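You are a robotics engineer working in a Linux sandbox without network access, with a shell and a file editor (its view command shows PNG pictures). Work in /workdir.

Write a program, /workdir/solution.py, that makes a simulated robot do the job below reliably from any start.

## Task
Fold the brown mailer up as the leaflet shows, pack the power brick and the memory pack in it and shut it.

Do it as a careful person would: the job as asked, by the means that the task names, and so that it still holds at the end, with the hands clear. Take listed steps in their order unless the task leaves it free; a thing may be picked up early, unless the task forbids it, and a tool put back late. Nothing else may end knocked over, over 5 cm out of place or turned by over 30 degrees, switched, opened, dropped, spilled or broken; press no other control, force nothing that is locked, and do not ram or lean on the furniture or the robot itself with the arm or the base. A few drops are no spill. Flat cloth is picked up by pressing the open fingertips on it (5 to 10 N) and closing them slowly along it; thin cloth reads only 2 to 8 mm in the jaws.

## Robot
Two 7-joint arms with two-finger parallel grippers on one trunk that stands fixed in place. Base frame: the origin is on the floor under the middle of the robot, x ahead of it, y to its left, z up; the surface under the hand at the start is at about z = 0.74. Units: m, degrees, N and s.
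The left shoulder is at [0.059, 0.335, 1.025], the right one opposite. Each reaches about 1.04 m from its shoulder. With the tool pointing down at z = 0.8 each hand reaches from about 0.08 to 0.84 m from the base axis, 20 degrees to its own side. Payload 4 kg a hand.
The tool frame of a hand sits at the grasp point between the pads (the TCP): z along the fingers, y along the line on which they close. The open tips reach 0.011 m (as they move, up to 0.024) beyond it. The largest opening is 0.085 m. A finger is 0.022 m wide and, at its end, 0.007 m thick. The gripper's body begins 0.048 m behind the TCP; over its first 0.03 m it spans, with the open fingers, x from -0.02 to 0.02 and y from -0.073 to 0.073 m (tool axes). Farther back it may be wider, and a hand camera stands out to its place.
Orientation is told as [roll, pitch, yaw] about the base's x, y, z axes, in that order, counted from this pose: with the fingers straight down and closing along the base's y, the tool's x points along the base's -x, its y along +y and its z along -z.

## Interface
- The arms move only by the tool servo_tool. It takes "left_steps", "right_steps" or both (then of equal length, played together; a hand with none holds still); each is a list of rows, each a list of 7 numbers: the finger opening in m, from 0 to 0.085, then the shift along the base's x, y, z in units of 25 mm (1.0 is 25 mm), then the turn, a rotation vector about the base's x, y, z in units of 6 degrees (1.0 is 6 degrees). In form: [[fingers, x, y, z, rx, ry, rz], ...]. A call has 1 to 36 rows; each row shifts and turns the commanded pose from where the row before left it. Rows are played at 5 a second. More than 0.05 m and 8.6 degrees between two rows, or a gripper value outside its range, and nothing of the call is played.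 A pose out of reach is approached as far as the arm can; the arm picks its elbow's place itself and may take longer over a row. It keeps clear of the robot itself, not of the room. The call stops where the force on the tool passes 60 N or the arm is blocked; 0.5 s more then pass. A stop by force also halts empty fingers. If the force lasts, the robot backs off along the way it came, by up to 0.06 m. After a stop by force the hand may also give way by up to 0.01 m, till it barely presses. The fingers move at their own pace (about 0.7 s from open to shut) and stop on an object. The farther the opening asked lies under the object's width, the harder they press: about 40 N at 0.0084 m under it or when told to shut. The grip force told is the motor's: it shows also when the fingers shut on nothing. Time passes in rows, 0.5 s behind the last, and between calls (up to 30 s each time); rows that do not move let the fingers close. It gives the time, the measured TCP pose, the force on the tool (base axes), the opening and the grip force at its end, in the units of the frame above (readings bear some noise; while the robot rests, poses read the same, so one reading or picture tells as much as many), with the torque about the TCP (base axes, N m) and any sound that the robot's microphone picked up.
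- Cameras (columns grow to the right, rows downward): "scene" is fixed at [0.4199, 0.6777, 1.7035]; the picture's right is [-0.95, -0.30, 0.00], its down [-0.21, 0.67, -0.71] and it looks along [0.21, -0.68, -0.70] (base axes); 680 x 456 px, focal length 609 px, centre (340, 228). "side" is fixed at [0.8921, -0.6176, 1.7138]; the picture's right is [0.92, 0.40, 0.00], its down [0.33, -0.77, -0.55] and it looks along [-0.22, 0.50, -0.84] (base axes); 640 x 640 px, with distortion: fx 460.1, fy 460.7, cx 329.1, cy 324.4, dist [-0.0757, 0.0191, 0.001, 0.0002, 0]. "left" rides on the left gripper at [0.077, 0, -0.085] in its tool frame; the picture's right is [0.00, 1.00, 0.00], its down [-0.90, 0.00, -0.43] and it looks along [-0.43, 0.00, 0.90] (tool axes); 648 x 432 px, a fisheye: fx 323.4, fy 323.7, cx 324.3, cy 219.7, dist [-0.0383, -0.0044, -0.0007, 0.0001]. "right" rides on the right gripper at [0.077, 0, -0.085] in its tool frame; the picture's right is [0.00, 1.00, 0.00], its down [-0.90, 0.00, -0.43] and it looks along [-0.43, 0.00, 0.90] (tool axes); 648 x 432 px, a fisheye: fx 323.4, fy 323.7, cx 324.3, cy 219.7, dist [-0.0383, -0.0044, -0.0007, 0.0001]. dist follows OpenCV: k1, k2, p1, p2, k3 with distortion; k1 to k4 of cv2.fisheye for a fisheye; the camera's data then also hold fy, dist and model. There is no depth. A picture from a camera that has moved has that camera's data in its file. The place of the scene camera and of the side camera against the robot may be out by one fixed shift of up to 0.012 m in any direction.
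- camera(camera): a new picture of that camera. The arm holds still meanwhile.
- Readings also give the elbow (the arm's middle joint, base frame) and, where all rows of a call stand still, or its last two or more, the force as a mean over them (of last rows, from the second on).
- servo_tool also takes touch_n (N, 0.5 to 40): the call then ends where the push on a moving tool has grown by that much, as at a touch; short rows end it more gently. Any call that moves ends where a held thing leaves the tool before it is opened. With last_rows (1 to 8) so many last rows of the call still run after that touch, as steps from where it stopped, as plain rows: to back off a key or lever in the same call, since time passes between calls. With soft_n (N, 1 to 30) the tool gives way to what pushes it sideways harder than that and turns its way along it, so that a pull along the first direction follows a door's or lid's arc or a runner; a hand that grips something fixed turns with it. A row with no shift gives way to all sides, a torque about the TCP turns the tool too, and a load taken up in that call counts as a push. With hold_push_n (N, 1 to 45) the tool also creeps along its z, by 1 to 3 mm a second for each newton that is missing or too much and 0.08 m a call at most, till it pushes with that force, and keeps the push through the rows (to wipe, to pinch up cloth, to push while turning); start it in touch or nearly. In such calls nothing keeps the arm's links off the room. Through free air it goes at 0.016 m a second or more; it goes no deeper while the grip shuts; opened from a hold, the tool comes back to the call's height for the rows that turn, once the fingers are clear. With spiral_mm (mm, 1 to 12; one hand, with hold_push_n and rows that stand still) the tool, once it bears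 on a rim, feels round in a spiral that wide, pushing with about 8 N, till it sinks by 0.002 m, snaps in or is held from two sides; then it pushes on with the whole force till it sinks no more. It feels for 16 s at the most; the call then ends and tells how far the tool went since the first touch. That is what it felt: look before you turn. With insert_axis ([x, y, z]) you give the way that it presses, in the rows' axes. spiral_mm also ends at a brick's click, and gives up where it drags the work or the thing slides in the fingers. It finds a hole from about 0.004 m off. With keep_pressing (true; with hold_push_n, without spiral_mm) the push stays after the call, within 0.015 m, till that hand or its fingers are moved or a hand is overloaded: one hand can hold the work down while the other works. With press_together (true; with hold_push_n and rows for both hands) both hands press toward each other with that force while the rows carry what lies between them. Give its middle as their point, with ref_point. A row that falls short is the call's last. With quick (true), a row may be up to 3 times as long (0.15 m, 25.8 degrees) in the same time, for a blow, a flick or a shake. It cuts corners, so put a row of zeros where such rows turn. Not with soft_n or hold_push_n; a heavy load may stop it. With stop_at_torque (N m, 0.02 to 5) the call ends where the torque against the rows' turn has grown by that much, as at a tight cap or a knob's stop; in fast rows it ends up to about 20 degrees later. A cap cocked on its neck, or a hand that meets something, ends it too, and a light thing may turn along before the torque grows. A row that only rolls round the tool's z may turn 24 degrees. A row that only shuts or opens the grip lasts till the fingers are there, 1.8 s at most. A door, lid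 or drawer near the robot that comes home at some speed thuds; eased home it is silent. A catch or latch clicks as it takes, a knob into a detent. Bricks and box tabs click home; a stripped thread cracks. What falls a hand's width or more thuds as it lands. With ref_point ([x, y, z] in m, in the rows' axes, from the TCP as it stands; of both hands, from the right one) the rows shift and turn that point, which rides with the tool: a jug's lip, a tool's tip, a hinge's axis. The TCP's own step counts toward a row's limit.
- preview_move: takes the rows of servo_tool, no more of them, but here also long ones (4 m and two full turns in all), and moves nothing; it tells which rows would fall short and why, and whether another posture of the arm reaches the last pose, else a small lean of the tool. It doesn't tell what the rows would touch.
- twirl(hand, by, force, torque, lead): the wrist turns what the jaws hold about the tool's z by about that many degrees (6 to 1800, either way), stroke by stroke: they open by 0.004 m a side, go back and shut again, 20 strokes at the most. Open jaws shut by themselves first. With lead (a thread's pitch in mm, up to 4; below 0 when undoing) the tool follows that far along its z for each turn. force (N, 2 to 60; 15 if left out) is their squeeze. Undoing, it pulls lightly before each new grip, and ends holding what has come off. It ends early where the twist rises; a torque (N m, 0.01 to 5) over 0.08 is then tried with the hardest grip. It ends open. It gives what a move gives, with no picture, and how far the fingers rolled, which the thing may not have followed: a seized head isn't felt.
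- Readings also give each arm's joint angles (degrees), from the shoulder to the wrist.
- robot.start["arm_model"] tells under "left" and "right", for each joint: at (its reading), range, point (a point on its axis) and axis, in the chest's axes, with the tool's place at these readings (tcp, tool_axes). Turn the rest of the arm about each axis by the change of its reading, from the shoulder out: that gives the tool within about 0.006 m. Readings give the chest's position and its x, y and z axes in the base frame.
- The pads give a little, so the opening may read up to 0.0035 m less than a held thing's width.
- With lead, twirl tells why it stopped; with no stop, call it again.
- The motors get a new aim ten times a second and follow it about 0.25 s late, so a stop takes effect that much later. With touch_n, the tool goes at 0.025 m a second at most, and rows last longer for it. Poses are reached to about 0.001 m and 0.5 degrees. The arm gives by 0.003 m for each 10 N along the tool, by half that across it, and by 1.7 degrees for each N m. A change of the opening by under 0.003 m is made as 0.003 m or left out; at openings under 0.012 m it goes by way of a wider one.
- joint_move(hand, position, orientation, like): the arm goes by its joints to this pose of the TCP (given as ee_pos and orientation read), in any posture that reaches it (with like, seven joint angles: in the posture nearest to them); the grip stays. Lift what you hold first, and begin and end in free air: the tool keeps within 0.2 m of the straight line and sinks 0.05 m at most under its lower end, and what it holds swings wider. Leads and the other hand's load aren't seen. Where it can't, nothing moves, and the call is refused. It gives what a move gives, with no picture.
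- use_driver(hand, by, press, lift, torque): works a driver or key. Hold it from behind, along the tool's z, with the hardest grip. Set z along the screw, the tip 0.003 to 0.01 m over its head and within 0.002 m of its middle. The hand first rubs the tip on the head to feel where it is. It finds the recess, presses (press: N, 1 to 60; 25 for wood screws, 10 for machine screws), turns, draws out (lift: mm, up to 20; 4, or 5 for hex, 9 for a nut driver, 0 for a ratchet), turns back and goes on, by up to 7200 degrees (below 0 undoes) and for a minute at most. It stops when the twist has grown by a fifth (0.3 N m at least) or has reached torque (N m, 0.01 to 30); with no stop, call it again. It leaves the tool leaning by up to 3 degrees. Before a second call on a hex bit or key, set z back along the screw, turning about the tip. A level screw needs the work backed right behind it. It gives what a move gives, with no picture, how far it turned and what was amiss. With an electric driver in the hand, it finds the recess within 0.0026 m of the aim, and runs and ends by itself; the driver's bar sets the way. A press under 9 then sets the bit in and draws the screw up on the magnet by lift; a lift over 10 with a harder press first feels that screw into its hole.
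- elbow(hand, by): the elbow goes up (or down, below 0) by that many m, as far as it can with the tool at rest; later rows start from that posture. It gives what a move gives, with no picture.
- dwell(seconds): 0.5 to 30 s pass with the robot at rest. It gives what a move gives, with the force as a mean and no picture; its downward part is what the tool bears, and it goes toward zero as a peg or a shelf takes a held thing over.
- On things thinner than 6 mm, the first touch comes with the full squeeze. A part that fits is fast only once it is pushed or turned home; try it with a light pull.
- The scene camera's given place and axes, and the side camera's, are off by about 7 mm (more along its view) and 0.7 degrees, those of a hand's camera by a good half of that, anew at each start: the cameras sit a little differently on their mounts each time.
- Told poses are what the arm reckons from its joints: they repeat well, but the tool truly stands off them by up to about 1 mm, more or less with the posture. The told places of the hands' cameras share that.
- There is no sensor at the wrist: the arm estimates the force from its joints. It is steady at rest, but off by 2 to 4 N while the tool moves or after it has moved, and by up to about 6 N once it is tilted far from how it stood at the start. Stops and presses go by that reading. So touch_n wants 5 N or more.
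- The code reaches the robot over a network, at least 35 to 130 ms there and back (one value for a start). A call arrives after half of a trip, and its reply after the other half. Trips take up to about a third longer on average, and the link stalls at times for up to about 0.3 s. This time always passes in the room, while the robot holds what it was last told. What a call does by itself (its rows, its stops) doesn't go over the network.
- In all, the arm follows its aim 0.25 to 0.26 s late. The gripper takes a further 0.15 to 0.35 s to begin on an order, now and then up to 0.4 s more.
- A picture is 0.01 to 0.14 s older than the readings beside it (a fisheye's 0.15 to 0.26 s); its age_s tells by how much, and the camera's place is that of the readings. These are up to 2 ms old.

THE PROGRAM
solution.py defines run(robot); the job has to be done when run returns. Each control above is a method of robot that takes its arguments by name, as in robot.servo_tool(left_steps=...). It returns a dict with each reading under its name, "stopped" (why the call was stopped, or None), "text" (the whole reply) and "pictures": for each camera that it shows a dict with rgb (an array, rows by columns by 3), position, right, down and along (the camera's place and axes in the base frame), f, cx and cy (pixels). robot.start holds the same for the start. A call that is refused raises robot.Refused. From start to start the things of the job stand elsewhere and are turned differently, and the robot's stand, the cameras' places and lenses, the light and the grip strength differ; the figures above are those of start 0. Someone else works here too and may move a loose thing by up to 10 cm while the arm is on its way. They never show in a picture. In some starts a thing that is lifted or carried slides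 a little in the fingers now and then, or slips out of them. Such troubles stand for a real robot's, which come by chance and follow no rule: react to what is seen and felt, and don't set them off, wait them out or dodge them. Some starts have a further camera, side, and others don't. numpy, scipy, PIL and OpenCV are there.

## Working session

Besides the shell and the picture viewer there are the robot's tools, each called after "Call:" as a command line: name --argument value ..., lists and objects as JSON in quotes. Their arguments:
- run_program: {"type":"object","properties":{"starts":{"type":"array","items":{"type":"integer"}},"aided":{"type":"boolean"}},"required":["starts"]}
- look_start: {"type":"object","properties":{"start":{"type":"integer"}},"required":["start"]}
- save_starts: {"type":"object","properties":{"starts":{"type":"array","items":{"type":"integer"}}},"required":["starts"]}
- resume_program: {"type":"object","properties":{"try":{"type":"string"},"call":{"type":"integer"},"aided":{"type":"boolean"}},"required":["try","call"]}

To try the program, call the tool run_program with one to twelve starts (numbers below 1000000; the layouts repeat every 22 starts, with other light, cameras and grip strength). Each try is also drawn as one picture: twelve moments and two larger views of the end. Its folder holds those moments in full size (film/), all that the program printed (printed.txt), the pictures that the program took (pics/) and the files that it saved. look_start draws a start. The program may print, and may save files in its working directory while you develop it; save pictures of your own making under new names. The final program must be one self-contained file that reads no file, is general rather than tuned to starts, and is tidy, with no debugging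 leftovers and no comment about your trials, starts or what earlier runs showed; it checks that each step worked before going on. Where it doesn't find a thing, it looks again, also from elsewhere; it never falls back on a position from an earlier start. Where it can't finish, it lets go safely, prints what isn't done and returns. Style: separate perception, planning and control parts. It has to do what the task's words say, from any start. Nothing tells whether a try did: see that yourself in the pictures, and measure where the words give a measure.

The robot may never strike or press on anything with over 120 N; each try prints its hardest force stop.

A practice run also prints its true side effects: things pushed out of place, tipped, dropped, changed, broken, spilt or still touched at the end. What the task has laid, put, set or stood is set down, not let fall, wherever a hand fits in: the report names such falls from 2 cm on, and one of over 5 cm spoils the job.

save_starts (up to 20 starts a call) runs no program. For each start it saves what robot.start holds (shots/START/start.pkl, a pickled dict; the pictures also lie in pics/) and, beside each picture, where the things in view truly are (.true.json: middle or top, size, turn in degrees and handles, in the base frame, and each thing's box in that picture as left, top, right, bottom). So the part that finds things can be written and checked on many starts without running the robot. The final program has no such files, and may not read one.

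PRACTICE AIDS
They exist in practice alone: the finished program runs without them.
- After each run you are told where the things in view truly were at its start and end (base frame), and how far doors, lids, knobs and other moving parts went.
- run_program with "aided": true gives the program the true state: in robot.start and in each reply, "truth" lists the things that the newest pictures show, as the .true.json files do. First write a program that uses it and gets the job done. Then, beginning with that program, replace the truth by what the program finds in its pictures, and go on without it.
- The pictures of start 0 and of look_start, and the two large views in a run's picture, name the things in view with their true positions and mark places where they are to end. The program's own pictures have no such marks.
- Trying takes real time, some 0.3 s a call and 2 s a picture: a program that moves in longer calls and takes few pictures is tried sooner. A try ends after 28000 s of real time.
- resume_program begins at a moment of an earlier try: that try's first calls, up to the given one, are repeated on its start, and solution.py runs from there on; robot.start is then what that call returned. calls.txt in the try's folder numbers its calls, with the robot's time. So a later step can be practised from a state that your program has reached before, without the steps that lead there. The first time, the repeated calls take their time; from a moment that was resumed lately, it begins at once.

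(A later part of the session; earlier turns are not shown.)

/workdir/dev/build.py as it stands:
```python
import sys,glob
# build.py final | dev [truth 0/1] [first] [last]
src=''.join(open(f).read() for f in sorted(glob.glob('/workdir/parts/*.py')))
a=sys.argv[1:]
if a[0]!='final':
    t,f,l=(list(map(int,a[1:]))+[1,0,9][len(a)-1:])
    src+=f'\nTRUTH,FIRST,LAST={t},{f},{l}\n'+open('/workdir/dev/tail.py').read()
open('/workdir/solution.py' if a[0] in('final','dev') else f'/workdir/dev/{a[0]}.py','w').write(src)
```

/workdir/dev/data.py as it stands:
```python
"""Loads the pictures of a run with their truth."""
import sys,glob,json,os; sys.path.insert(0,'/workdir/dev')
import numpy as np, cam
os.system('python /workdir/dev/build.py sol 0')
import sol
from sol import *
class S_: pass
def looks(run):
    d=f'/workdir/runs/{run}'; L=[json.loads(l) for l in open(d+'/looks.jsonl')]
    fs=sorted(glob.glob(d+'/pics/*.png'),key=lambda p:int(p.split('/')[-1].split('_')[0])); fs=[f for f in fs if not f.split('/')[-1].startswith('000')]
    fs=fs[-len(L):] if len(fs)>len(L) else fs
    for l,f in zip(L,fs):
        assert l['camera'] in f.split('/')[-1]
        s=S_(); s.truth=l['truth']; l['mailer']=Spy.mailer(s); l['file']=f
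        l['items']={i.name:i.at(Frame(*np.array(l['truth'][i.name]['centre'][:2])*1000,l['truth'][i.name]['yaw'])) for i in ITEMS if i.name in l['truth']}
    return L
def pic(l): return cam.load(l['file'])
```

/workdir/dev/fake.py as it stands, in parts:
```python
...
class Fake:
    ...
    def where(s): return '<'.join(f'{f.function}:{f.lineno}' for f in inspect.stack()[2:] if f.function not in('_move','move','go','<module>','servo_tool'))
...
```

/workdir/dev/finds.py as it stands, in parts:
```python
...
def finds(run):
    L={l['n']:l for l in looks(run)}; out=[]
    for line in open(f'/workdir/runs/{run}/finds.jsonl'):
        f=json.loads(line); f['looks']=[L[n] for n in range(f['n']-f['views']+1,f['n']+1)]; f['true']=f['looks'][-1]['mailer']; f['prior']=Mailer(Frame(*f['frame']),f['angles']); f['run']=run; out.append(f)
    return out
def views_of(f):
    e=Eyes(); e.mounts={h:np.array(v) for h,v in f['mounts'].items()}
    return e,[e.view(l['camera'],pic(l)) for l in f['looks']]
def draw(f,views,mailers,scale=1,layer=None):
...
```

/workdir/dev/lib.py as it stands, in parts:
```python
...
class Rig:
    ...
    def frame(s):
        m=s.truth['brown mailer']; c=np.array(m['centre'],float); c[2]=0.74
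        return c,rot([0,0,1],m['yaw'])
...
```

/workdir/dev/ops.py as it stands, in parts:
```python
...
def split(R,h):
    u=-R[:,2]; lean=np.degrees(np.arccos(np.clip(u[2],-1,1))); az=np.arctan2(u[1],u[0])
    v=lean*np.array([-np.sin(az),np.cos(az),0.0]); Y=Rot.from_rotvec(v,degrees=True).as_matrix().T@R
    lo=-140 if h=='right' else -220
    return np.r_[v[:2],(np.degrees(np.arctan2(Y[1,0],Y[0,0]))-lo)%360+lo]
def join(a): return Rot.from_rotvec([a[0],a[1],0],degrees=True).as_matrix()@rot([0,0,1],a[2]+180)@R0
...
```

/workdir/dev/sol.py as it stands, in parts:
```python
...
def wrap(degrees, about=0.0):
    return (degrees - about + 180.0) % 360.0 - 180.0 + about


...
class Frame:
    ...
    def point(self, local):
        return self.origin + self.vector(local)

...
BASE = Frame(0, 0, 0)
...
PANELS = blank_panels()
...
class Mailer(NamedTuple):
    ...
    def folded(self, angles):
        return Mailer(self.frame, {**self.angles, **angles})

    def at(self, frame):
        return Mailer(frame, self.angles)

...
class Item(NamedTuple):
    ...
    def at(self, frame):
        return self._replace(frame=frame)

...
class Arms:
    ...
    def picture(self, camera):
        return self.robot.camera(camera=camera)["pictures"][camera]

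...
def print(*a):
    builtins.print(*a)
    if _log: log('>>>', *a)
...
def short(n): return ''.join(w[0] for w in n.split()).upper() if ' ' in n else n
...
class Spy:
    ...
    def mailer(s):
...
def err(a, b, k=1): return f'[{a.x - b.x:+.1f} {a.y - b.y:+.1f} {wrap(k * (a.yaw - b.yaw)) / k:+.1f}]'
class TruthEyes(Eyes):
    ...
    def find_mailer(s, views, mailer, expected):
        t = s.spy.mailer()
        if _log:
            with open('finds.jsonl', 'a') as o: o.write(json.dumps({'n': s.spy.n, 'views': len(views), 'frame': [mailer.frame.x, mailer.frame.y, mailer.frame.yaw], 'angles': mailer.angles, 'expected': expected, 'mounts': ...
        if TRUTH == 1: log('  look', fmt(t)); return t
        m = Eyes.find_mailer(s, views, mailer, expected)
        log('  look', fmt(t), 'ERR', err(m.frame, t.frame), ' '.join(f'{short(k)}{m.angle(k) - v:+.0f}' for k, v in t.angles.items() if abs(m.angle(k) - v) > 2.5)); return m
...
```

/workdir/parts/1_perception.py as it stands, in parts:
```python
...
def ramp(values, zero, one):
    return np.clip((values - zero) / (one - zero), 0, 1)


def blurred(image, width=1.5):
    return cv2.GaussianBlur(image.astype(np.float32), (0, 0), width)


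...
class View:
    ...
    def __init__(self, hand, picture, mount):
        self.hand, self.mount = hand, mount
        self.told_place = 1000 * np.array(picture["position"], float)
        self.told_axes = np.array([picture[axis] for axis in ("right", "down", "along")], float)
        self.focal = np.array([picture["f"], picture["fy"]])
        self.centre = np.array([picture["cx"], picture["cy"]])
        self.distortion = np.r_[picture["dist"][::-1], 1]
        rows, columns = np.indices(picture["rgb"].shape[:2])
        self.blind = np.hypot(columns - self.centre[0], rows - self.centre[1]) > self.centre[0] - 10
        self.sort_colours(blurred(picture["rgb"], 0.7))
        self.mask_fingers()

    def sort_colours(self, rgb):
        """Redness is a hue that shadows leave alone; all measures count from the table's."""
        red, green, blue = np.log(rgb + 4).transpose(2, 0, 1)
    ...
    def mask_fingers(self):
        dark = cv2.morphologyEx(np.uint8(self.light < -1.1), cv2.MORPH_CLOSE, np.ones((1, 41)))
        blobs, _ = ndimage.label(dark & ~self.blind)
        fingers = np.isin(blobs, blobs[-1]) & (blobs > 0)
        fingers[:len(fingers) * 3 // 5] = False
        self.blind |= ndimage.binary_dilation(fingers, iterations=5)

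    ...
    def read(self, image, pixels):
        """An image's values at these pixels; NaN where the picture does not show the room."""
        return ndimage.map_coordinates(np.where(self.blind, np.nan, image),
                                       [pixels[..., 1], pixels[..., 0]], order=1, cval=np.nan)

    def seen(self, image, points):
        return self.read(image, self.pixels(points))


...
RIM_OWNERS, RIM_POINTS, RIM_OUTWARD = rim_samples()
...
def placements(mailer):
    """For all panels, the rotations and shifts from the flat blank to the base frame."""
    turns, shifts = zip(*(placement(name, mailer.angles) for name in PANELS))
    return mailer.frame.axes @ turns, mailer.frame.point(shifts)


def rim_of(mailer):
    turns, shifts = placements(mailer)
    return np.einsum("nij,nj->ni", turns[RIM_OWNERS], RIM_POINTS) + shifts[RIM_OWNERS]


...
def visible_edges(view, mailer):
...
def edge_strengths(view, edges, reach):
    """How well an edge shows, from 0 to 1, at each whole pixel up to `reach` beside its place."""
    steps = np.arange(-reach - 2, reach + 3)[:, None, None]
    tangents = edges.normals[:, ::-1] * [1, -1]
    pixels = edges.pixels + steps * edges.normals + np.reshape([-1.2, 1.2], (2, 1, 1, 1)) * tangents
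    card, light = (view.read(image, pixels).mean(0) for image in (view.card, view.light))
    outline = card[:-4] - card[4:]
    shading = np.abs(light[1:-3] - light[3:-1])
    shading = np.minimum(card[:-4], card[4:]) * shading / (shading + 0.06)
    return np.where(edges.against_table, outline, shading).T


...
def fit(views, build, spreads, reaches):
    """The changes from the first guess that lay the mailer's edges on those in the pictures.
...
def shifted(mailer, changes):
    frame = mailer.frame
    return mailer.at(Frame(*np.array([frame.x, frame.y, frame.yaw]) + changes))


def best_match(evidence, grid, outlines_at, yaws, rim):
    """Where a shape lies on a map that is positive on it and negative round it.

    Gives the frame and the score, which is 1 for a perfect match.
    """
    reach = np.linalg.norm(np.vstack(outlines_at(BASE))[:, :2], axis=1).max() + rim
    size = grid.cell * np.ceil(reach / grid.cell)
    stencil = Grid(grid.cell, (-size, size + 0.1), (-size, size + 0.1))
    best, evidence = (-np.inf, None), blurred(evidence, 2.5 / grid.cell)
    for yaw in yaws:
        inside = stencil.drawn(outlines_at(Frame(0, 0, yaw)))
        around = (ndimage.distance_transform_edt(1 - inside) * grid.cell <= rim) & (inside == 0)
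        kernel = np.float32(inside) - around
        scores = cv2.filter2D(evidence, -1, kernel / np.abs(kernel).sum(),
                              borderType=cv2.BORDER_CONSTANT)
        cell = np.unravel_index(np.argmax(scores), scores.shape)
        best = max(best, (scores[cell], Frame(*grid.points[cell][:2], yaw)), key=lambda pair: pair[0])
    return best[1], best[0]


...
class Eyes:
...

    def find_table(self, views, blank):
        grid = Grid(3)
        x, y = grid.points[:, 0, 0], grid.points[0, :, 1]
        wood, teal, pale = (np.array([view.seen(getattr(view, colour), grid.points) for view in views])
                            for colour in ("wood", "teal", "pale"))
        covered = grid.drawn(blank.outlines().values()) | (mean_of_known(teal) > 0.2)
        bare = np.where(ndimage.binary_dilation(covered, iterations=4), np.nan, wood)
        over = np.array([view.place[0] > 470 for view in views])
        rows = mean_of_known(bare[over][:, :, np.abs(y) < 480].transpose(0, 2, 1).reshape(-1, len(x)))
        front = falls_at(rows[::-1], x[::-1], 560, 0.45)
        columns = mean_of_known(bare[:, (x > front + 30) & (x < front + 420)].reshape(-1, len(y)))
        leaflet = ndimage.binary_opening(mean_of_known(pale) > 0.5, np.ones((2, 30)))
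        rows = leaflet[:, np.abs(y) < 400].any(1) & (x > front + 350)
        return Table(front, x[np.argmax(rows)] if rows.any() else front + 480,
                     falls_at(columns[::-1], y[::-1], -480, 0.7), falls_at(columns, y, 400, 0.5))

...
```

View /workdir/view/a.png

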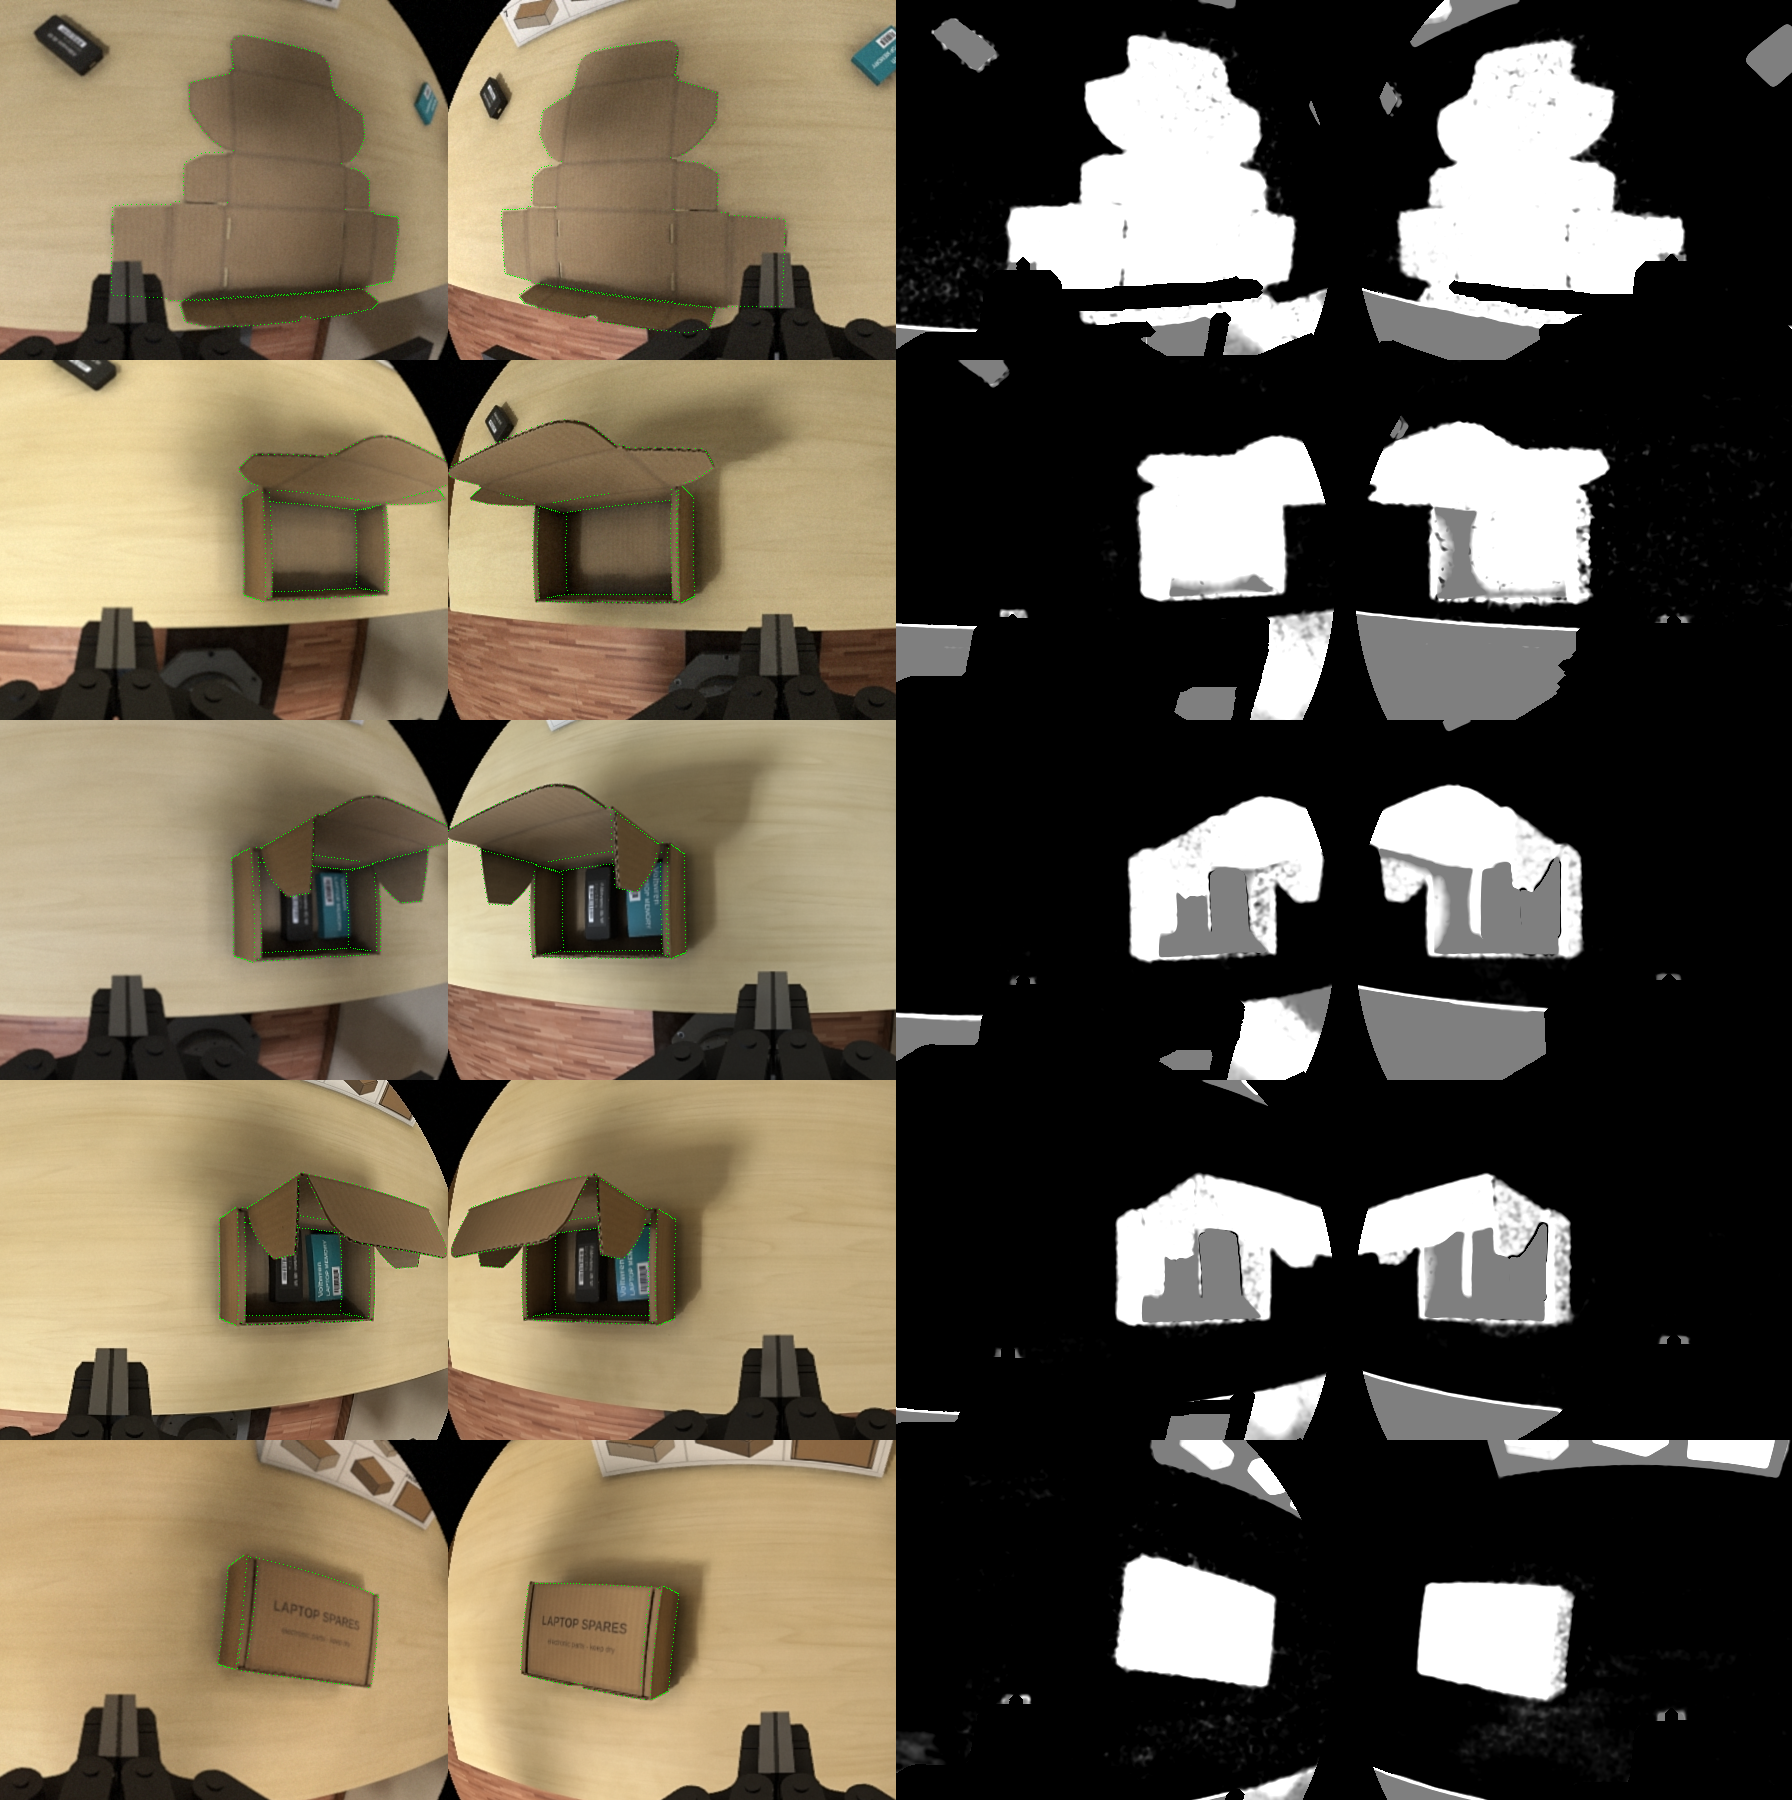

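```bash
cd /workdir && cp -r parts parts_bak_054 && python - <<'EOF'
import re
p='parts/1_perception.py'; s=open(p).read()
s=s.replace('''        dark = cv2.morphologyEx(np.uint8(self.light < -1.1), cv2.MORPH_CLOSE, np.ones((1, 41)))
''','''        dark = np.uint8((self.light < -1.1) & (self.black > 0.5))
        dark = cv2.morphologyEx(dark, cv2.MORPH_CLOSE, np.ones((1, 41)))
''')
s=s.replace('''        self.sort_colours(blurred(picture["rgb"], 0.7))
        self.mask_fingers()
''','''        self.sort_colours(blurred(picture["rgb"], 0.7))
        self.mask_fingers()
        foreign = (1 - self.card) * ramp(self.light, -1.3, -0.9) * (1 - self.teal) * (1 - self.black)
        self.mailer_like = np.float32(~self.blind * (self.card - np.maximum(foreign, self.wood)))
''')
s=s.replace('''    card, light = (view.read(image, pixels).mean(0) for image in (view.card, view.light))
    outline = card[:-4] - card[4:]
    shading = np.abs(light[1:-3] - light[3:-1])
    shading = np.minimum(card[:-4], card[4:]) * shading / (shading + 0.06)
''','''    card, wood, light = (view.read(image, pixels).mean(0)
                         for image in (view.card, view.wood, view.light))
    outline = np.maximum(card[:-4] - card[4:], wood[4:] - wood[:-4])
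    shading = np.abs(light[1:-3] - light[3:-1])
    shading = (1 - np.maximum(wood[:-4], wood[4:])) * shading / (shading + 0.06)
''')
s=s.replace('''def best_match(evidence''','''def refined(views, mailer, reaches=(12, 7, 4)):
    """The mailer with its place and all its folds fitted to the edges in the pictures."""
    panels = list(PANELS)[1:]
    angles = np.array([mailer.angle(panel) for panel in panels])
    return fit(views,
               lambda changes: shifted(mailer, changes[:3]).folded(dict(zip(panels, angles + changes[3:]))),
               np.r_[20, 20, 8, np.where(angles > 15, 4, 0.7)], reaches)


def located(views, mailer, distance, turn, steps):
    """The mailer shifted and turned, within limits, to where it shows most like card."""
    turns, shifts = placements(mailer.at(BASE))
    points = np.einsum("nij,nj->ni", turns[RIM_OWNERS], RIM_POINTS - 5 * RIM_OUTWARD) + shifts[RIM_OWNERS]
    points = points[::8] - BASE.origin
    span = np.linspace(-1, 1, 2 * steps + 1)
    moves = np.stack(np.meshgrid(distance * span, distance * span, 0), -1).reshape(-1, 1, 3)
    maps, best = [blurred(view.mailer_like, 0.5 * distance / steps) for view in views], (-np.inf, None)
    for change in turn * span:
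        placed = shifted(mailer, (0, 0, change)).frame.point(points) + moves
        scores = sum(np.nan_to_num(view.seen(image, placed)).mean(1) for view, image in zip(views, maps))
        best = max(best, (scores.max(), (*moves[np.argmax(scores), 0, :2], change)))
    return shifted(mailer, best[1])


def edge_support(views, mailer):
    """For each rim sample in view, how well its edge shows; and if it stands against the table."""
    edges = [visible_edges(view, mailer) for view in views]
    strengths = np.concatenate([edge_strengths(*pair, 1).max(1) for pair in zip(views, edges)])
    known = np.isfinite(strengths)
    return strengths[known], np.concatenate([shown.against_table for shown in edges])[known]


def agreement(views, mailer):
    """How much of the pictures' card and edges the mailer accounts for, in pixels."""
    rim, total = rim_of(mailer), 0.0
    for view in views:
        pixels, mask = np.int32(16 * view.pixels(rim)), np.zeros(view.blind.shape, np.uint8)
        for number in range(len(PANELS)):
            cv2.fillPoly(mask, [pixels[RIM_OWNERS == number]], 1, shift=4)
        total += view.mailer_like[mask > 0].sum()
    return total + 20 * np.sum(edge_support(views, mailer)[0] - 0.35)


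def best_match(evidence''')
s=s.replace('''    def find_table(self''','''    def find_mailer(self, views, mailer, expected):
        """The mailer as it is now, or None.  The folds in `expected` may have gone any part of the way."""
        def settled(guess):
            return refined(views, located(views, guess, 24, 8, 4))

        def part_way(part):
            return mailer.folded({panel: mailer.angle(panel) + part * (angle - mailer.angle(panel))
                                  for panel, angle in expected.items()})

        score = partial(agreement, views)
        guesses = [part_way(part) for part in ((1, 0.5, 0) if expected else (1,))]
        for distance, turn, steps in ((0, 0, 0), (120, 30, 6), (300, 120, 12)):
            starts = [located(views, guess, distance, turn, steps) if steps else guess for guess in guesses]
            best = max(map(settled, starts), key=score)
            for panel in expected:
                best = max([best] + [best.folded({panel: angle}) for angle in range(0, 110, 5)], key=score)
            best = refined(views, best, (7, 4))
            strengths, against_table = edge_support(views, best)
            self.quality = (steps, np.mean(strengths[against_table] > 0.4), against_table.sum())
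            if against_table.sum() > 30 and np.mean(strengths[against_table] > 0.4) > 0.7:
                return best
        return None

    def find_table(self''')
open(p,'w').write(s)
EOF
cat > dev/t_find.py <<'EOF'
import sys,time; sys.path.insert(0,'/workdir/dev')
from finds import *
nv=int(os.environ.get('NV',2)); V_=int(os.environ.get('V',0))
for spec in sys.argv[1:]:
    run,_,idx=spec.partition(':'); F=[f for f in finds(run) if f['views']==nv]; print(run)
    for i,f in enumerate(F):
        if idx and i not in [int(j)%len(F) for j in idx.split(',')]: continue
        e,V=views_of(f); t0=time.time(); m=e.find_mailer(V,f['prior'],f['expected']); t=f['true']
        if m is None: print(i,'NONE',e.quality); continue
        d=np.hypot(m.frame.x-t.frame.x,m.frame.y-t.frame.y); A={k:m.angle(k)-v for k,v in t.angles.items()}
        if V_ or d>2.5 or abs(wrap(m.frame.yaw-t.frame.yaw))>1 or max(map(abs,A.values()))>4 or e.quality[0] or e.quality[1]<0.8:
            print(f' {i}',' '.join(map(short,f['expected'])),'prior',err(f['prior'].frame,t.frame),'err',err(m.frame,t.frame),' '.join(f'{short(k)}{t.angle(k):.0f}{v:+.0f}' for k,v in A.items() if abs(v)>2.5),'q',e.quality[0],f'{e.quality[1]:.2f}',e.quality[2],f'{time.time()-t0:.1f}s')
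EOF
V=1 python dev/t_find.py 054_start0
```

```text
054_start0
 0  prior [+0.0 +0.0 +0.0] err [-0.8 -0.6 +0.0]  q 0 0.98 608 0.5s
 1  prior [-4.4 +2.0 +0.8] err [-1.1 -0.5 +0.1]  q 0 0.97 630 0.5s
 2 front prior [-1.0 +0.3 -0.6] err [-1.0 -0.5 +0.0] front79-7 q 0 0.90 652 2.1s
 3  prior [-1.9 +0.6 +0.2] err [-1.7 +0.0 -0.1]  q 0 0.98 609 0.5s
 4 back prior [-0.2 +2.7 +0.4] err [-0.4 -1.9 -0.0] front78+3 q 0 0.95 434 1.8s
 5  prior [-0.3 -0.9 +0.0] err [-1.3 -0.5 +0.2]  q 0 0.98 534 0.5s
 6 RBE RFE prior [-1.0 +0.7 +0.0] err [-0.9 +0.3 +0.3] front73-5 q 0 0.93 539 3.3s
 7 LBE LFE prior [+0.6 -0.2 -1.0] err [-0.5 -0.4 -0.4]  q 0 0.95 530 2.3s
 8 RO front prior [-0.7 -2.8 +0.0] err [-0.6 -0.0 -0.1] LFE87-3 q 0 0.95 535 3.0s
 9 LO front prior [-0.7 +1.8 +0.0] err [-0.2 -0.6 -0.3]  q 0 0.97 539 2.3s
 10 RO RT RI front back prior [-1.0 -1.7 +0.0] err [-1.4 -0.5 -0.6] LBE85-3 RFE90-4 RBE90-4 RT91-25 q 0 0.95 438 4.4s
 11 LO LT LI front back prior [-0.3 -0.3 +0.0] err [-0.3 -0.4 -0.4] LBE90-5 LT93+11 LI86-3 q 0 0.99 356 5.9s
 12  prior [+0.0 +0.0 +0.0] err [-1.2 -0.0 -0.5]  q 0 0.97 347 0.6s
 13  prior [+0.0 +0.0 +0.0] err [-0.2 -0.4 -0.4]  q 0 0.96 346 0.6s
 14  prior [+0.0 +0.0 +0.0] err [-0.2 -0.2 -0.4] LT93-3 LI86-5 q 0 0.97 346 0.6s
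 15  prior [+0.0 +0.0 +0.0] err [-0.7 -0.2 -0.4]  q 0 0.96 344 0.6s
 16  prior [+0.0 +0.0 +0.0] err [-0.4 -0.1 -0.4] LT93+3 LI86+3 q 0 0.97 346 0.6s
 17 RW prior [+0.0 +0.3 +0.0] err [-0.1 +0.2 -0.4] LT93+3 q 0 0.97 345 2.3s
 18 LW prior [+0.0 +0.3 +0.0] err [-0.5 +1.1 -0.5]  q 0 0.93 346 2.3s
 19 flap prior [-0.3 +0.0 +0.0] err [-0.3 +0.7 -0.5]  q 0 0.96 365 2.4s
 20 lid flap prior [+0.0 +0.3 +0.0] err [+0.1 -0.4 -0.3] flap88-14 q 0 0.98 306 3.2s
```

```bash
cd /workdir && python dev/build.py sol 0 && sed -i 's/^os.system(.python \/workdir\/dev\/build.py sol 0.)/if not os.environ.get("NB"): os.system("python \/workdir\/dev\/build.py sol 0")/' dev/data.py && (NB=1 OMP_NUM_THREADS=1 python dev/t_find.py 054_start4 054_start6 054_start10 052_start0 > /tmp/a.txt 2>&1 & NB=1 OMP_NUM_THREADS=1 python dev/t_find.py 052_start1 052_start3 052_start9 > /tmp/b.txt 2>&1; wait); cat /tmp/a.txt /tmp/b.txt
```

```text
054_start4
 13 RO RT RI front back prior [-1.3 -1.1 +0.0] err [-1.4 +1.7 -0.6] LBE87+3 RFE90-4 RBE90-4 RT91+3 RI88-3 q 0 0.89 395 6.4s
 14 LO LT LI front back prior [+0.0 +0.0 +0.0] err [-1.8 +1.4 -0.6] LFE90-4 LBE90-4 LT93-22 q 0 0.95 336 6.3s
 15  prior [+0.0 +0.0 +0.0] err [-1.4 +1.1 -0.6] LT93-3 LI86-5 q 0 0.92 359 0.6s
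 17  prior [+0.0 +0.0 +0.0] err [-1.2 +1.3 -0.6] front90+4 LT93-3 LI86-5 q 0 0.89 364 0.6s
 21 LW prior [+0.0 +0.0 +0.0] err [-1.0 +2.2 -0.6] LW94+5 LT93-4 LI86-6 q 0 0.87 348 2.4s
 23 lid flap prior [-0.3 +0.0 +0.0] err [-0.5 +1.6 -0.7] LI87+3 q 0 0.79 368 3.4s
054_start6
 11  prior [-0.5 -3.5 +0.0] err [-1.8 -1.9 +0.4]  q 0 0.96 543 0.6s
 17 RO RT RI front back prior [-0.3 -1.0 +0.0] err [-1.4 -1.6 -0.1] RFE90-3 RBE90-5 RT90+3 RI89-4 q 0 0.94 441 5.5s
 18 LO LT LI front back prior [+0.0 +0.0 +0.0] err [-1.3 -1.8 -0.0] LT93+7 q 0 0.94 364 6.1s
 25 RW prior [+0.0 -0.3 +0.0] err [-0.5 -0.7 +0.3] LI86-5 q 0 0.93 354 2.1s
 28 lid flap prior [-0.3 +0.3 +0.0] err [-1.8 -1.2 -0.3] lid91+3 flap89-15 q 0 0.96 310 2.7s
054_start10
 7 back prior [+0.2 +1.4 -0.2] err [-1.4 -2.3 -0.2]  q 0 0.85 481 1.5s
 14 RO RT RI front back prior [+0.0 -2.0 +0.0] err [-0.7 -1.3 -0.3] RFE90-3 RBE90-4 RT92-28 q 0 0.98 435 5.2s
 15 LO LT LI front back prior [+0.0 +0.3 +0.0] err [-0.8 -1.5 -0.1] LBE90-7 LT93+4 LI86+4 q 0 0.98 362 4.8s
 18  prior [+0.0 +0.0 +0.0] err [-0.3 -1.0 -0.2] LT93+5 q 0 0.99 352 0.5s
 20  prior [+0.0 +0.0 +0.0] err [-0.3 -1.2 -0.0] LT93-3 LI86-6 q 0 0.99 346 0.5s
 22 RW prior [+0.0 -0.3 +0.0] err [+0.3 -0.9 +0.0] LT93+4 q 0 0.97 349 2.1s
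 23 LW prior [-0.7 -0.3 +0.0] err [-0.2 -1.1 -0.1] LW92+6 LT93+4 q 0 0.97 348 2.2s
 25 lid flap prior [+0.0 +0.0 +0.0] err [-0.3 -0.6 -0.4] flap88-14 q 0 1.00 300 3.0s
052_start0
052_start1
 4 front prior [-5.3 -1.0 -1.0] err [-1.2 +0.1 -0.1] front85-6 LFE-10+10 RFE-10+9 q 0 0.91 579 2.4s
 13 LO LT LI front back prior [-0.3 -0.7 +0.0] err [-0.8 +0.4 -0.2] LFE90-6 LT93+6 q 0 0.98 356 6.1s
 15  prior [+0.0 +0.0 +0.0] err [-0.2 +0.6 -0.4] LT93-3 LI86-5 q 0 0.99 350 0.6s
 20 LW prior [+0.0 -0.3 +0.0] err [-0.2 +1.2 -0.3] LT93-3 LI87-5 q 0 0.99 345 2.3s
 22 lid flap prior [+0.7 +0.7 +0.0] err [-1.2 +1.0 -0.7] flap89-13 q 0 0.99 319 3.1s
052_start3
 3 front prior [-5.1 +1.7 -2.2] err [-0.8 -1.5 +0.3] LFE-8+8 RFE-8+8 q 0 0.92 606 2.4s
 11 RO RT RI front back prior [-0.7 -2.0 +0.0] err [-1.4 -1.0 -0.3] LBE87-4 RBE90-3 RT92+5 RI88-4 q 0 0.98 442 6.3s
 12 LO LT LI front back prior [+0.0 -0.3 +0.0] err [-0.5 -0.9 -0.2] LFE90-3 LBE90-3 LT93+6 q 0 1.00 361 6.1s
 14  prior [+0.0 +0.0 +0.0] err [-0.3 -1.2 -0.2] LT93-3 LI86-4 q 0 0.96 349 0.6s
 16  prior [+0.0 +0.0 +0.0] err [-0.7 -0.8 -0.2] LT93-3 LI86-5 RT92-3 q 0 0.99 348 0.5s
 21 lid flap prior [+0.0 +0.0 +0.0] err [-1.1 -0.7 +0.0] flap88-13 q 0 0.96 298 2.1s
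052_start9
 3 front prior [-4.3 +1.5 -2.0] err [-0.3 -0.2 +0.2] front84-3 LFE-10+10 RFE-10+10 q 0 0.91 621 2.1s
 8 LBE LFE prior [+1.7 +0.3 -2.0] err [-1.5 -0.8 -0.2] LFE85-3 LBE90-4 q 0 0.97 549 3.0s
 11 RO RT RI front back prior [-2.0 +0.7 +1.0] err [-0.9 -0.5 +0.2] LBE88+3 RBE90-3 RT93-20 RI86+3 q 0 0.97 434 4.5s
 12 LO LT LI front back prior [+0.0 -1.0 +0.0] err [+0.1 -0.2 +0.3] LFE90-5 LT93+3 LI86+4 q 0 0.98 363 5.3s
 19  prior [-3.3 +8.0 -1.0] err [-0.8 -0.0 +0.1] LT93+4 RI86-3 q 0 0.98 345 0.5s
 20  prior [-4.0 +0.3 +2.0] err [-0.7 -0.6 -0.1] LT93-3 LI87-5 RT93-3 RI86-3 q 0 0.98 350 0.4s
 21  prior [+0.0 +0.0 +0.0] err [-0.6 +0.1 -0.1] LT93-3 LI87-4 q 0 0.97 355 0.4s
 22 RW prior [-3.0 +0.3 +1.0] err [-0.9 +0.1 -0.2] LT92-3 LI87-5 q 0 0.97 363 1.9s
 23 LW prior [-0.3 +0.7 +0.0] err [-0.4 +0.6 -0.1] LT92-4 LI87-6 q 0 0.97 348 1.5s
 24 flap prior [+0.0 +0.0 +0.0] err [-0.7 +0.6 +0.3] LT92-3 LI87-4 q 0 0.99 372 1.6s
 25 lid flap prior [+0.7 +0.0 +0.0] err [-0.4 +0.3 +0.1] lid91-7 q 0 1.00 289 2.7s
```

```bash
cd /workdir && grep -h -i -B1 "click" runs/054_start0/log.txt | cut -c1-220 | head -20; cat > dev/t_show.py <<'EOF'
import sys; sys.path.insert(0,'/workdir/dev')
from finds import *
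rows=[]; nv=int(os.environ.get('NV',2))
for spec in sys.argv[1:]:
    run,i=spec.split(':'); F=[f for f in finds(run) if f['views']==nv]; f=F[int(i)]
    e,V=views_of(f); m=e.find_mailer(V,f['prior'],f['expected']) or f['prior']
    ims=draw(f,V,[f['true'],m],2); out=[]
    for v,im in zip(V,ims):
        c=np.clip(v.pixels(rim_of(f['true'])),0,[647,431]); c=np.int32(c.min(0)+c.max(0)); x=np.clip(c[0]-400,0,1296-800); y=np.clip(c[1]-330,0,864-660)
        out.append(im[y:y+660,x:x+800])
    rows.append(np.hstack(out))
cv2.imwrite('/workdir/view/a.png',np.vstack(rows))
EOF
python dev/t_show.py 054_start0:2 054_start0:6
```

```text
[233] 559s servo R8(98,-9,70) f[4,-5,26] g0 e-327 | (566.3,43.0,-89.0) RT=92 RI=89
   ! heard: click, click
--
[256] 615s servo L8(-95,-8,69) f[0,-6,24] g0 e396 | LT=94 LI=86
   ! heard: click, click
```

View /workdir/view/a.png

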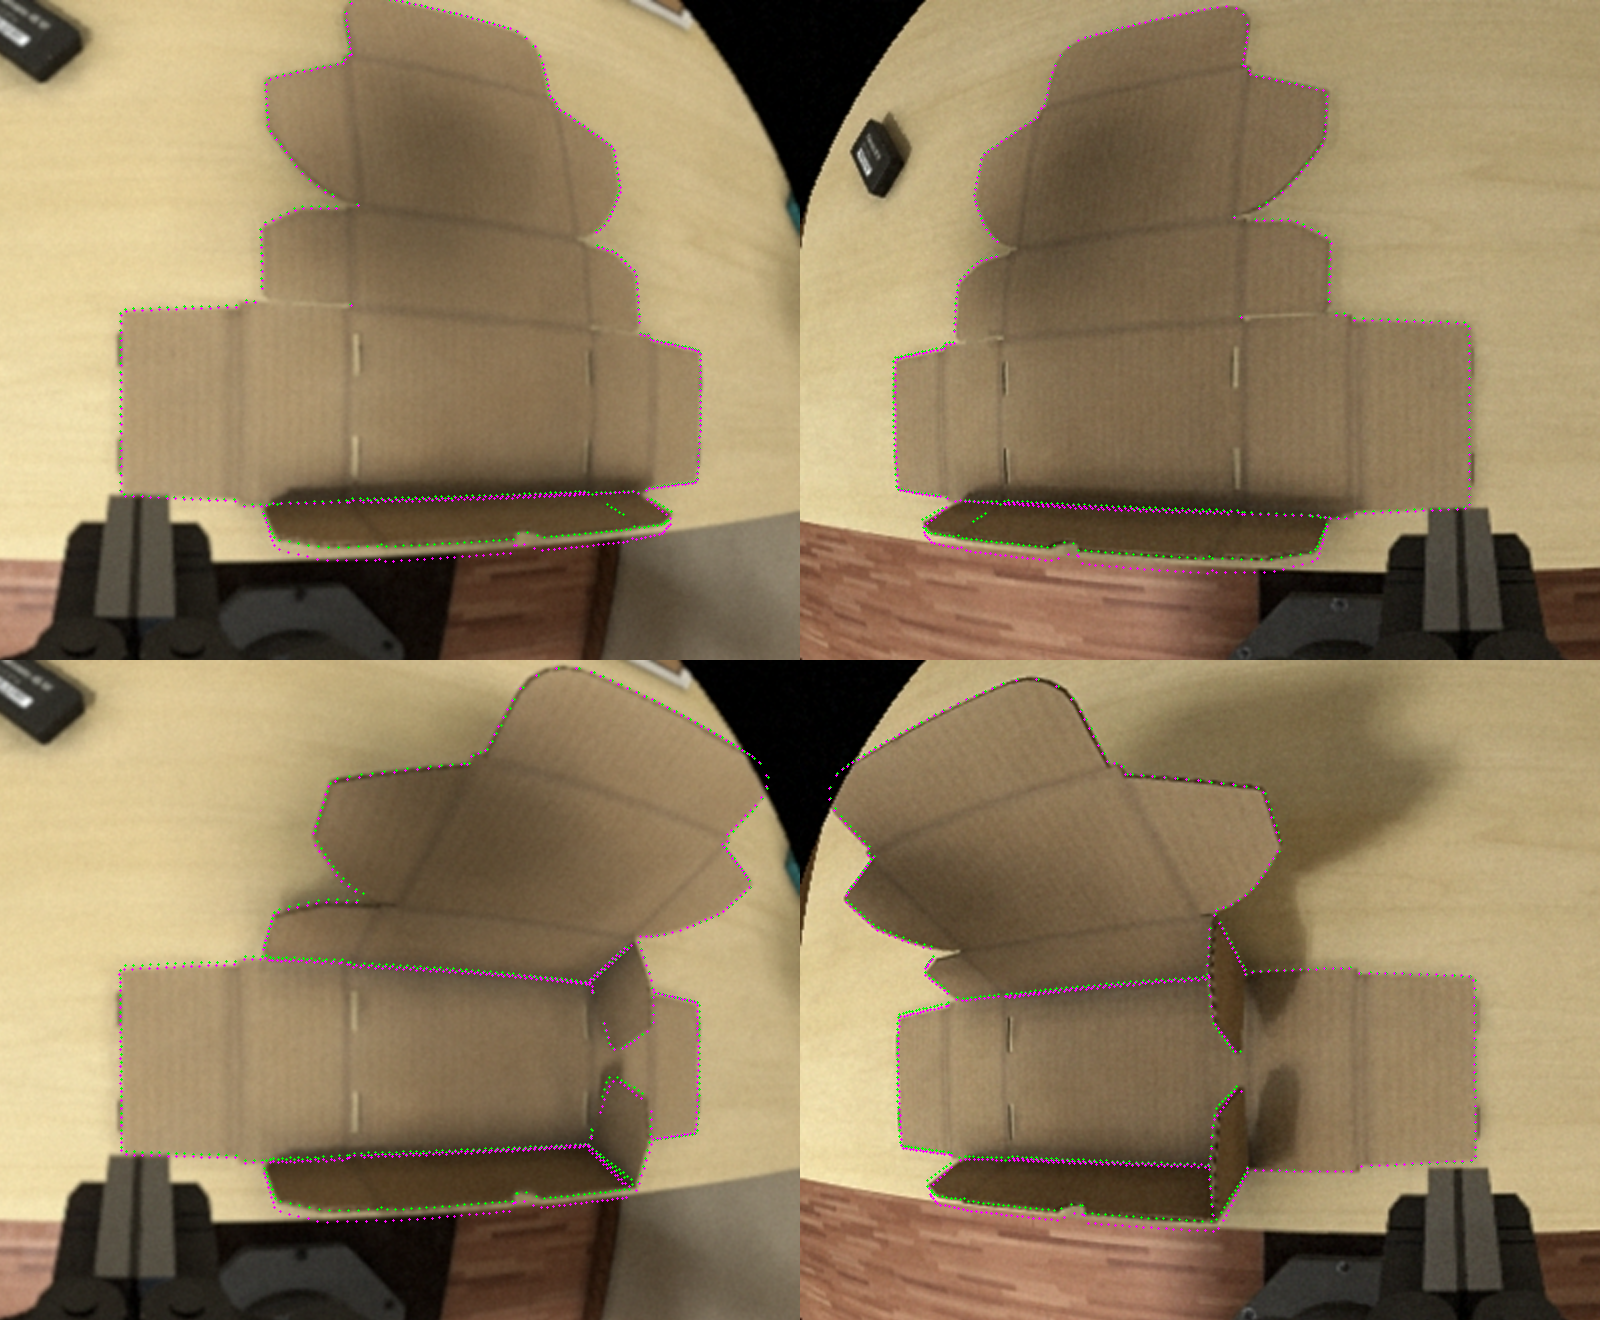

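```bash
cd /workdir && python - <<'EOF'
import json
ks=set()
for l in open('runs/054_start0/calls.jsonl'):
    ks|=set(json.loads(l)['keys'])
print(ks)
p='parts/1_perception.py'; s=open(p).read()
s=s.replace('''    outline = np.maximum(card[:-4] - card[4:], wood[4:] - wood[:-4])
''','''    outline = np.maximum.reduce([wood[4:] - wood[:-4], 0.6 * (card[:-4] - card[4:]),
                                 card[:-4] * ramp(light[3:-1] - light[1:-3], 0.2, 0.7)])
''')
s=s.replace('''    angles = np.array([mailer.angle(panel) for panel in panels])
    return fit(views,
               lambda changes: shifted(mailer, changes[:3]).folded(dict(zip(panels, angles + changes[3:]))),
               np.r_[20, 20, 8, np.where(angles > 15, 4, 0.7)], reaches)
''','''    angles = np.array([mailer.angle(panel) for panel in panels])

    def build(changes):
        return shifted(mailer, changes[:3]).folded(dict(zip(panels, angles + changes[3:])))

    return fit(views, build, np.r_[20, 20, 8, np.where(angles > 15, 3, 0.7)], reaches)
''')
s=s.replace('''            for panel in expected:
                best = max([best] + [best.folded({panel: angle}) for angle in range(0, 110, 5)], key=score)
''','''            for panel in expected:
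                best = refolded(views, best, panel)
''')
s=s.replace('''def best_match(evidence''','''def refolded(views, mailer, panel):
    """The mailer with one fold set to the angle that agrees best; one that is hidden stays."""
    trials = [mailer] + [mailer.folded({panel: angle}) for angle in range(0, 111, 6)]
    return max(trials, key=lambda trial: agreement(views, trial)
               - 8 * abs(trial.angle(panel) - mailer.angle(panel)))


def best_match(evidence''')
open(p,'w').write(s)
p='dev/t_find.py'; s=open(p).read()
s=s.replace("m=e.find_mailer(V,f['prior'],f['expected']); t=f['true']","m=e.find_mailer(V,f['prior'].folded(last.angles) if i and not idx and nv==2 else f['prior'],f['expected']); t=f['true']; last=m or t")
open(p,'w').write(s)
EOF
cat > dev/all_find.sh <<'EOF'
cd /workdir; python dev/build.py sol 0; export NB=1 OMP_NUM_THREADS=1
python dev/t_find.py 054_start4 054_start6 054_start10 054_start0 > /tmp/a.txt 2>&1 & python dev/t_find.py 052_start1 052_start3 052_start9 > /tmp/b.txt 2>&1; wait; cat /tmp/a.txt /tmp/b.txt
EOF
sed -i 's/ or e.quality\[1\]<0.8:/ or e.quality[1]<0.8:/; s/max(map(abs,A.values()))>4/max(abs(v) for k,v in A.items() if k[-3:]!="top" and "inner" not in k and not ("ear" in k and t.angle(k.split()[0]+" top")>60))>3.5/' dev/t_find.py; bash dev/all_find.sh
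```

```text
{'left_mean force', 'heard', 'stopped in row 2 (left hand)', "right joints allow a turn about the tool's z of", "left joints allow a turn about the tool's z of", 'right_mean force'}
054_start4
 17  prior [+0.0 +0.0 +0.0] err [-1.3 +1.3 -0.7] front90+4 LT93+3 RFE90-3 RBE90-3 q 0 0.90 368 0.4s
 23 lid flap prior [-0.3 +0.0 +0.0] err [-0.5 +1.6 -0.7] LT93+3 LI87+3 RFE90-3 RBE90-3 q 0 0.79 369 2.8s
054_start6
 11  prior [-0.5 -3.5 +0.0] err [-1.9 -2.0 +0.4]  q 0 0.95 543 0.5s
 17 RO RT RI front back prior [-0.3 -1.0 +0.0] err [-1.3 -1.5 -0.1] LBE89-4 RFE90-3 RBE90-5 RI89-3 q 0 0.94 444 4.3s
 28 lid flap prior [-0.3 +0.3 +0.0] err [-1.9 -1.2 -0.4] lid91+7 LFE90-7 LBE90-6 LT92+6 RBE90-6 q 0 0.97 295 2.6s
054_start10
 7 back prior [+0.2 +1.4 -0.2] err [-1.5 -2.3 -0.1]  q 0 0.75 474 2.2s
 10 LBE LFE prior [-0.4 +0.3 -1.0] err [-0.7 -1.8 -0.3] LFE87-4 q 0 0.98 534 1.9s
 25 lid flap prior [+0.0 +0.0 +0.0] err [-0.4 -0.9 -0.3] lid91+6 LFE90-6 LBE90-5 LW92-3 LT93+9 RBE90-6 RT91+6 RI89-10 q 0 1.00 299 2.4s
054_start0
 20 lid flap prior [+0.0 +0.3 +0.0] err [-0.2 -0.3 -0.5] lid91+4 LBE90-4 LT93+7 LI86-4 RFE90-3 RBE90-3 RT90-4 RI89+3 q 0 0.98 296 1.7s
052_start1
 4 front prior [-5.3 -1.0 -1.0] err [-1.2 +0.0 -0.1] front85-6 LFE-10+9 RFE-10+9 q 0 0.92 579 2.2s
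 5  prior [-0.1 -0.7 +0.1] err [-1.6 +1.7 -0.2] LFE-10+9 RFE-10+9 q 0 0.92 619 0.5s
 6 back prior [+0.8 +1.4 -0.2] err [-0.7 +0.6 -0.4] LFE-10+9 RFE-10+9 q 0 0.90 468 1.9s
 7  prior [-0.5 -1.9 +0.0] err [-1.1 +0.7 +0.1] LFE-10+8 RFE-10+9 q 0 0.93 535 0.6s
 8 RBE RFE prior [+0.0 +0.0 +0.0] err [-1.3 +0.6 +0.1] LFE-10+8 q 0 0.94 541 2.1s
 22 lid flap prior [+0.7 +0.7 +0.0] err [-1.3 +1.2 -0.6] lid91+7 LFE90-5 LBE90-3 LT92+4 LI87-10 RFE90-3 RBE90-3 q 0 0.99 297 2.6s
052_start3
 3 front prior [-5.1 +1.7 -2.2] err [-0.8 -1.5 +0.3] LFE-8+8 RFE-8+8 q 0 0.93 607 1.9s
 4  prior [+0.6 +0.3 +0.1] err [-0.8 -0.2 +0.1] LFE-8+8 RFE-8+7 q 0 0.96 616 0.5s
 5 back prior [+1.0 +2.4 -0.2] err [+0.3 -1.2 -0.0] LFE-8+7 RFE-8+7 q 0 0.94 466 1.5s
 6  prior [-0.5 -0.4 +0.0] err [-1.6 -1.3 +0.5] LFE-8+7 RFE-8+7 q 0 0.94 534 0.4s
 7 RBE RFE prior [-0.5 +0.2 +0.0] err [-1.6 -1.0 +0.4] LFE-8+7 q 0 0.96 543 2.0s
 21 lid flap prior [+0.0 +0.0 +0.0] err [-1.1 -0.1 +0.0] lid91+7 LFE90-4 LBE90-5 LI87+4 RBE90-3 RT91-4 q 0 0.97 303 2.6s
052_start9
 3 front prior [-4.3 +1.5 -2.0] err [-0.3 -0.1 +0.2] LFE-10+10 RFE-10+9 q 0 0.89 623 2.0s
 4  prior [+0.2 -0.4 -0.3] err [+0.3 +0.1 +0.1] LFE-10+10 RFE-10+9 q 0 0.94 629 0.6s
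 5 back prior [+1.0 +2.7 -0.1] err [+0.3 +0.8 -0.2] LFE-10+10 RFE-10+9 q 0 0.93 474 1.5s
 6  prior [+0.0 -0.4 +0.0] err [-0.8 -0.4 +0.3] LFE-10+10 RFE-10+9 q 0 0.92 533 0.4s
 7 RBE RFE prior [-1.0 +0.2 +0.0] err [-1.0 -0.5 +0.3] LFE-10+9 q 0 0.95 551 2.1s
 8 LBE LFE prior [+1.7 +0.3 -2.0] err [-1.5 -0.7 -0.2] LFE85-3 LBE90-4 q 0 0.97 549 2.2s
 9 RO prior [-0.9 -3.2 +0.0] err [-0.5 -0.9 +0.4] LFE85-3 LBE90-4 q 0 0.96 546 1.8s
 25 lid flap prior [+0.7 +0.0 +0.0] err [-2.8 +0.1 -0.4] front89+3 back91-4 lid91+6 LFE90-3 RBE90-3 RT92-3 q 0 0.96 312 1.9s
```

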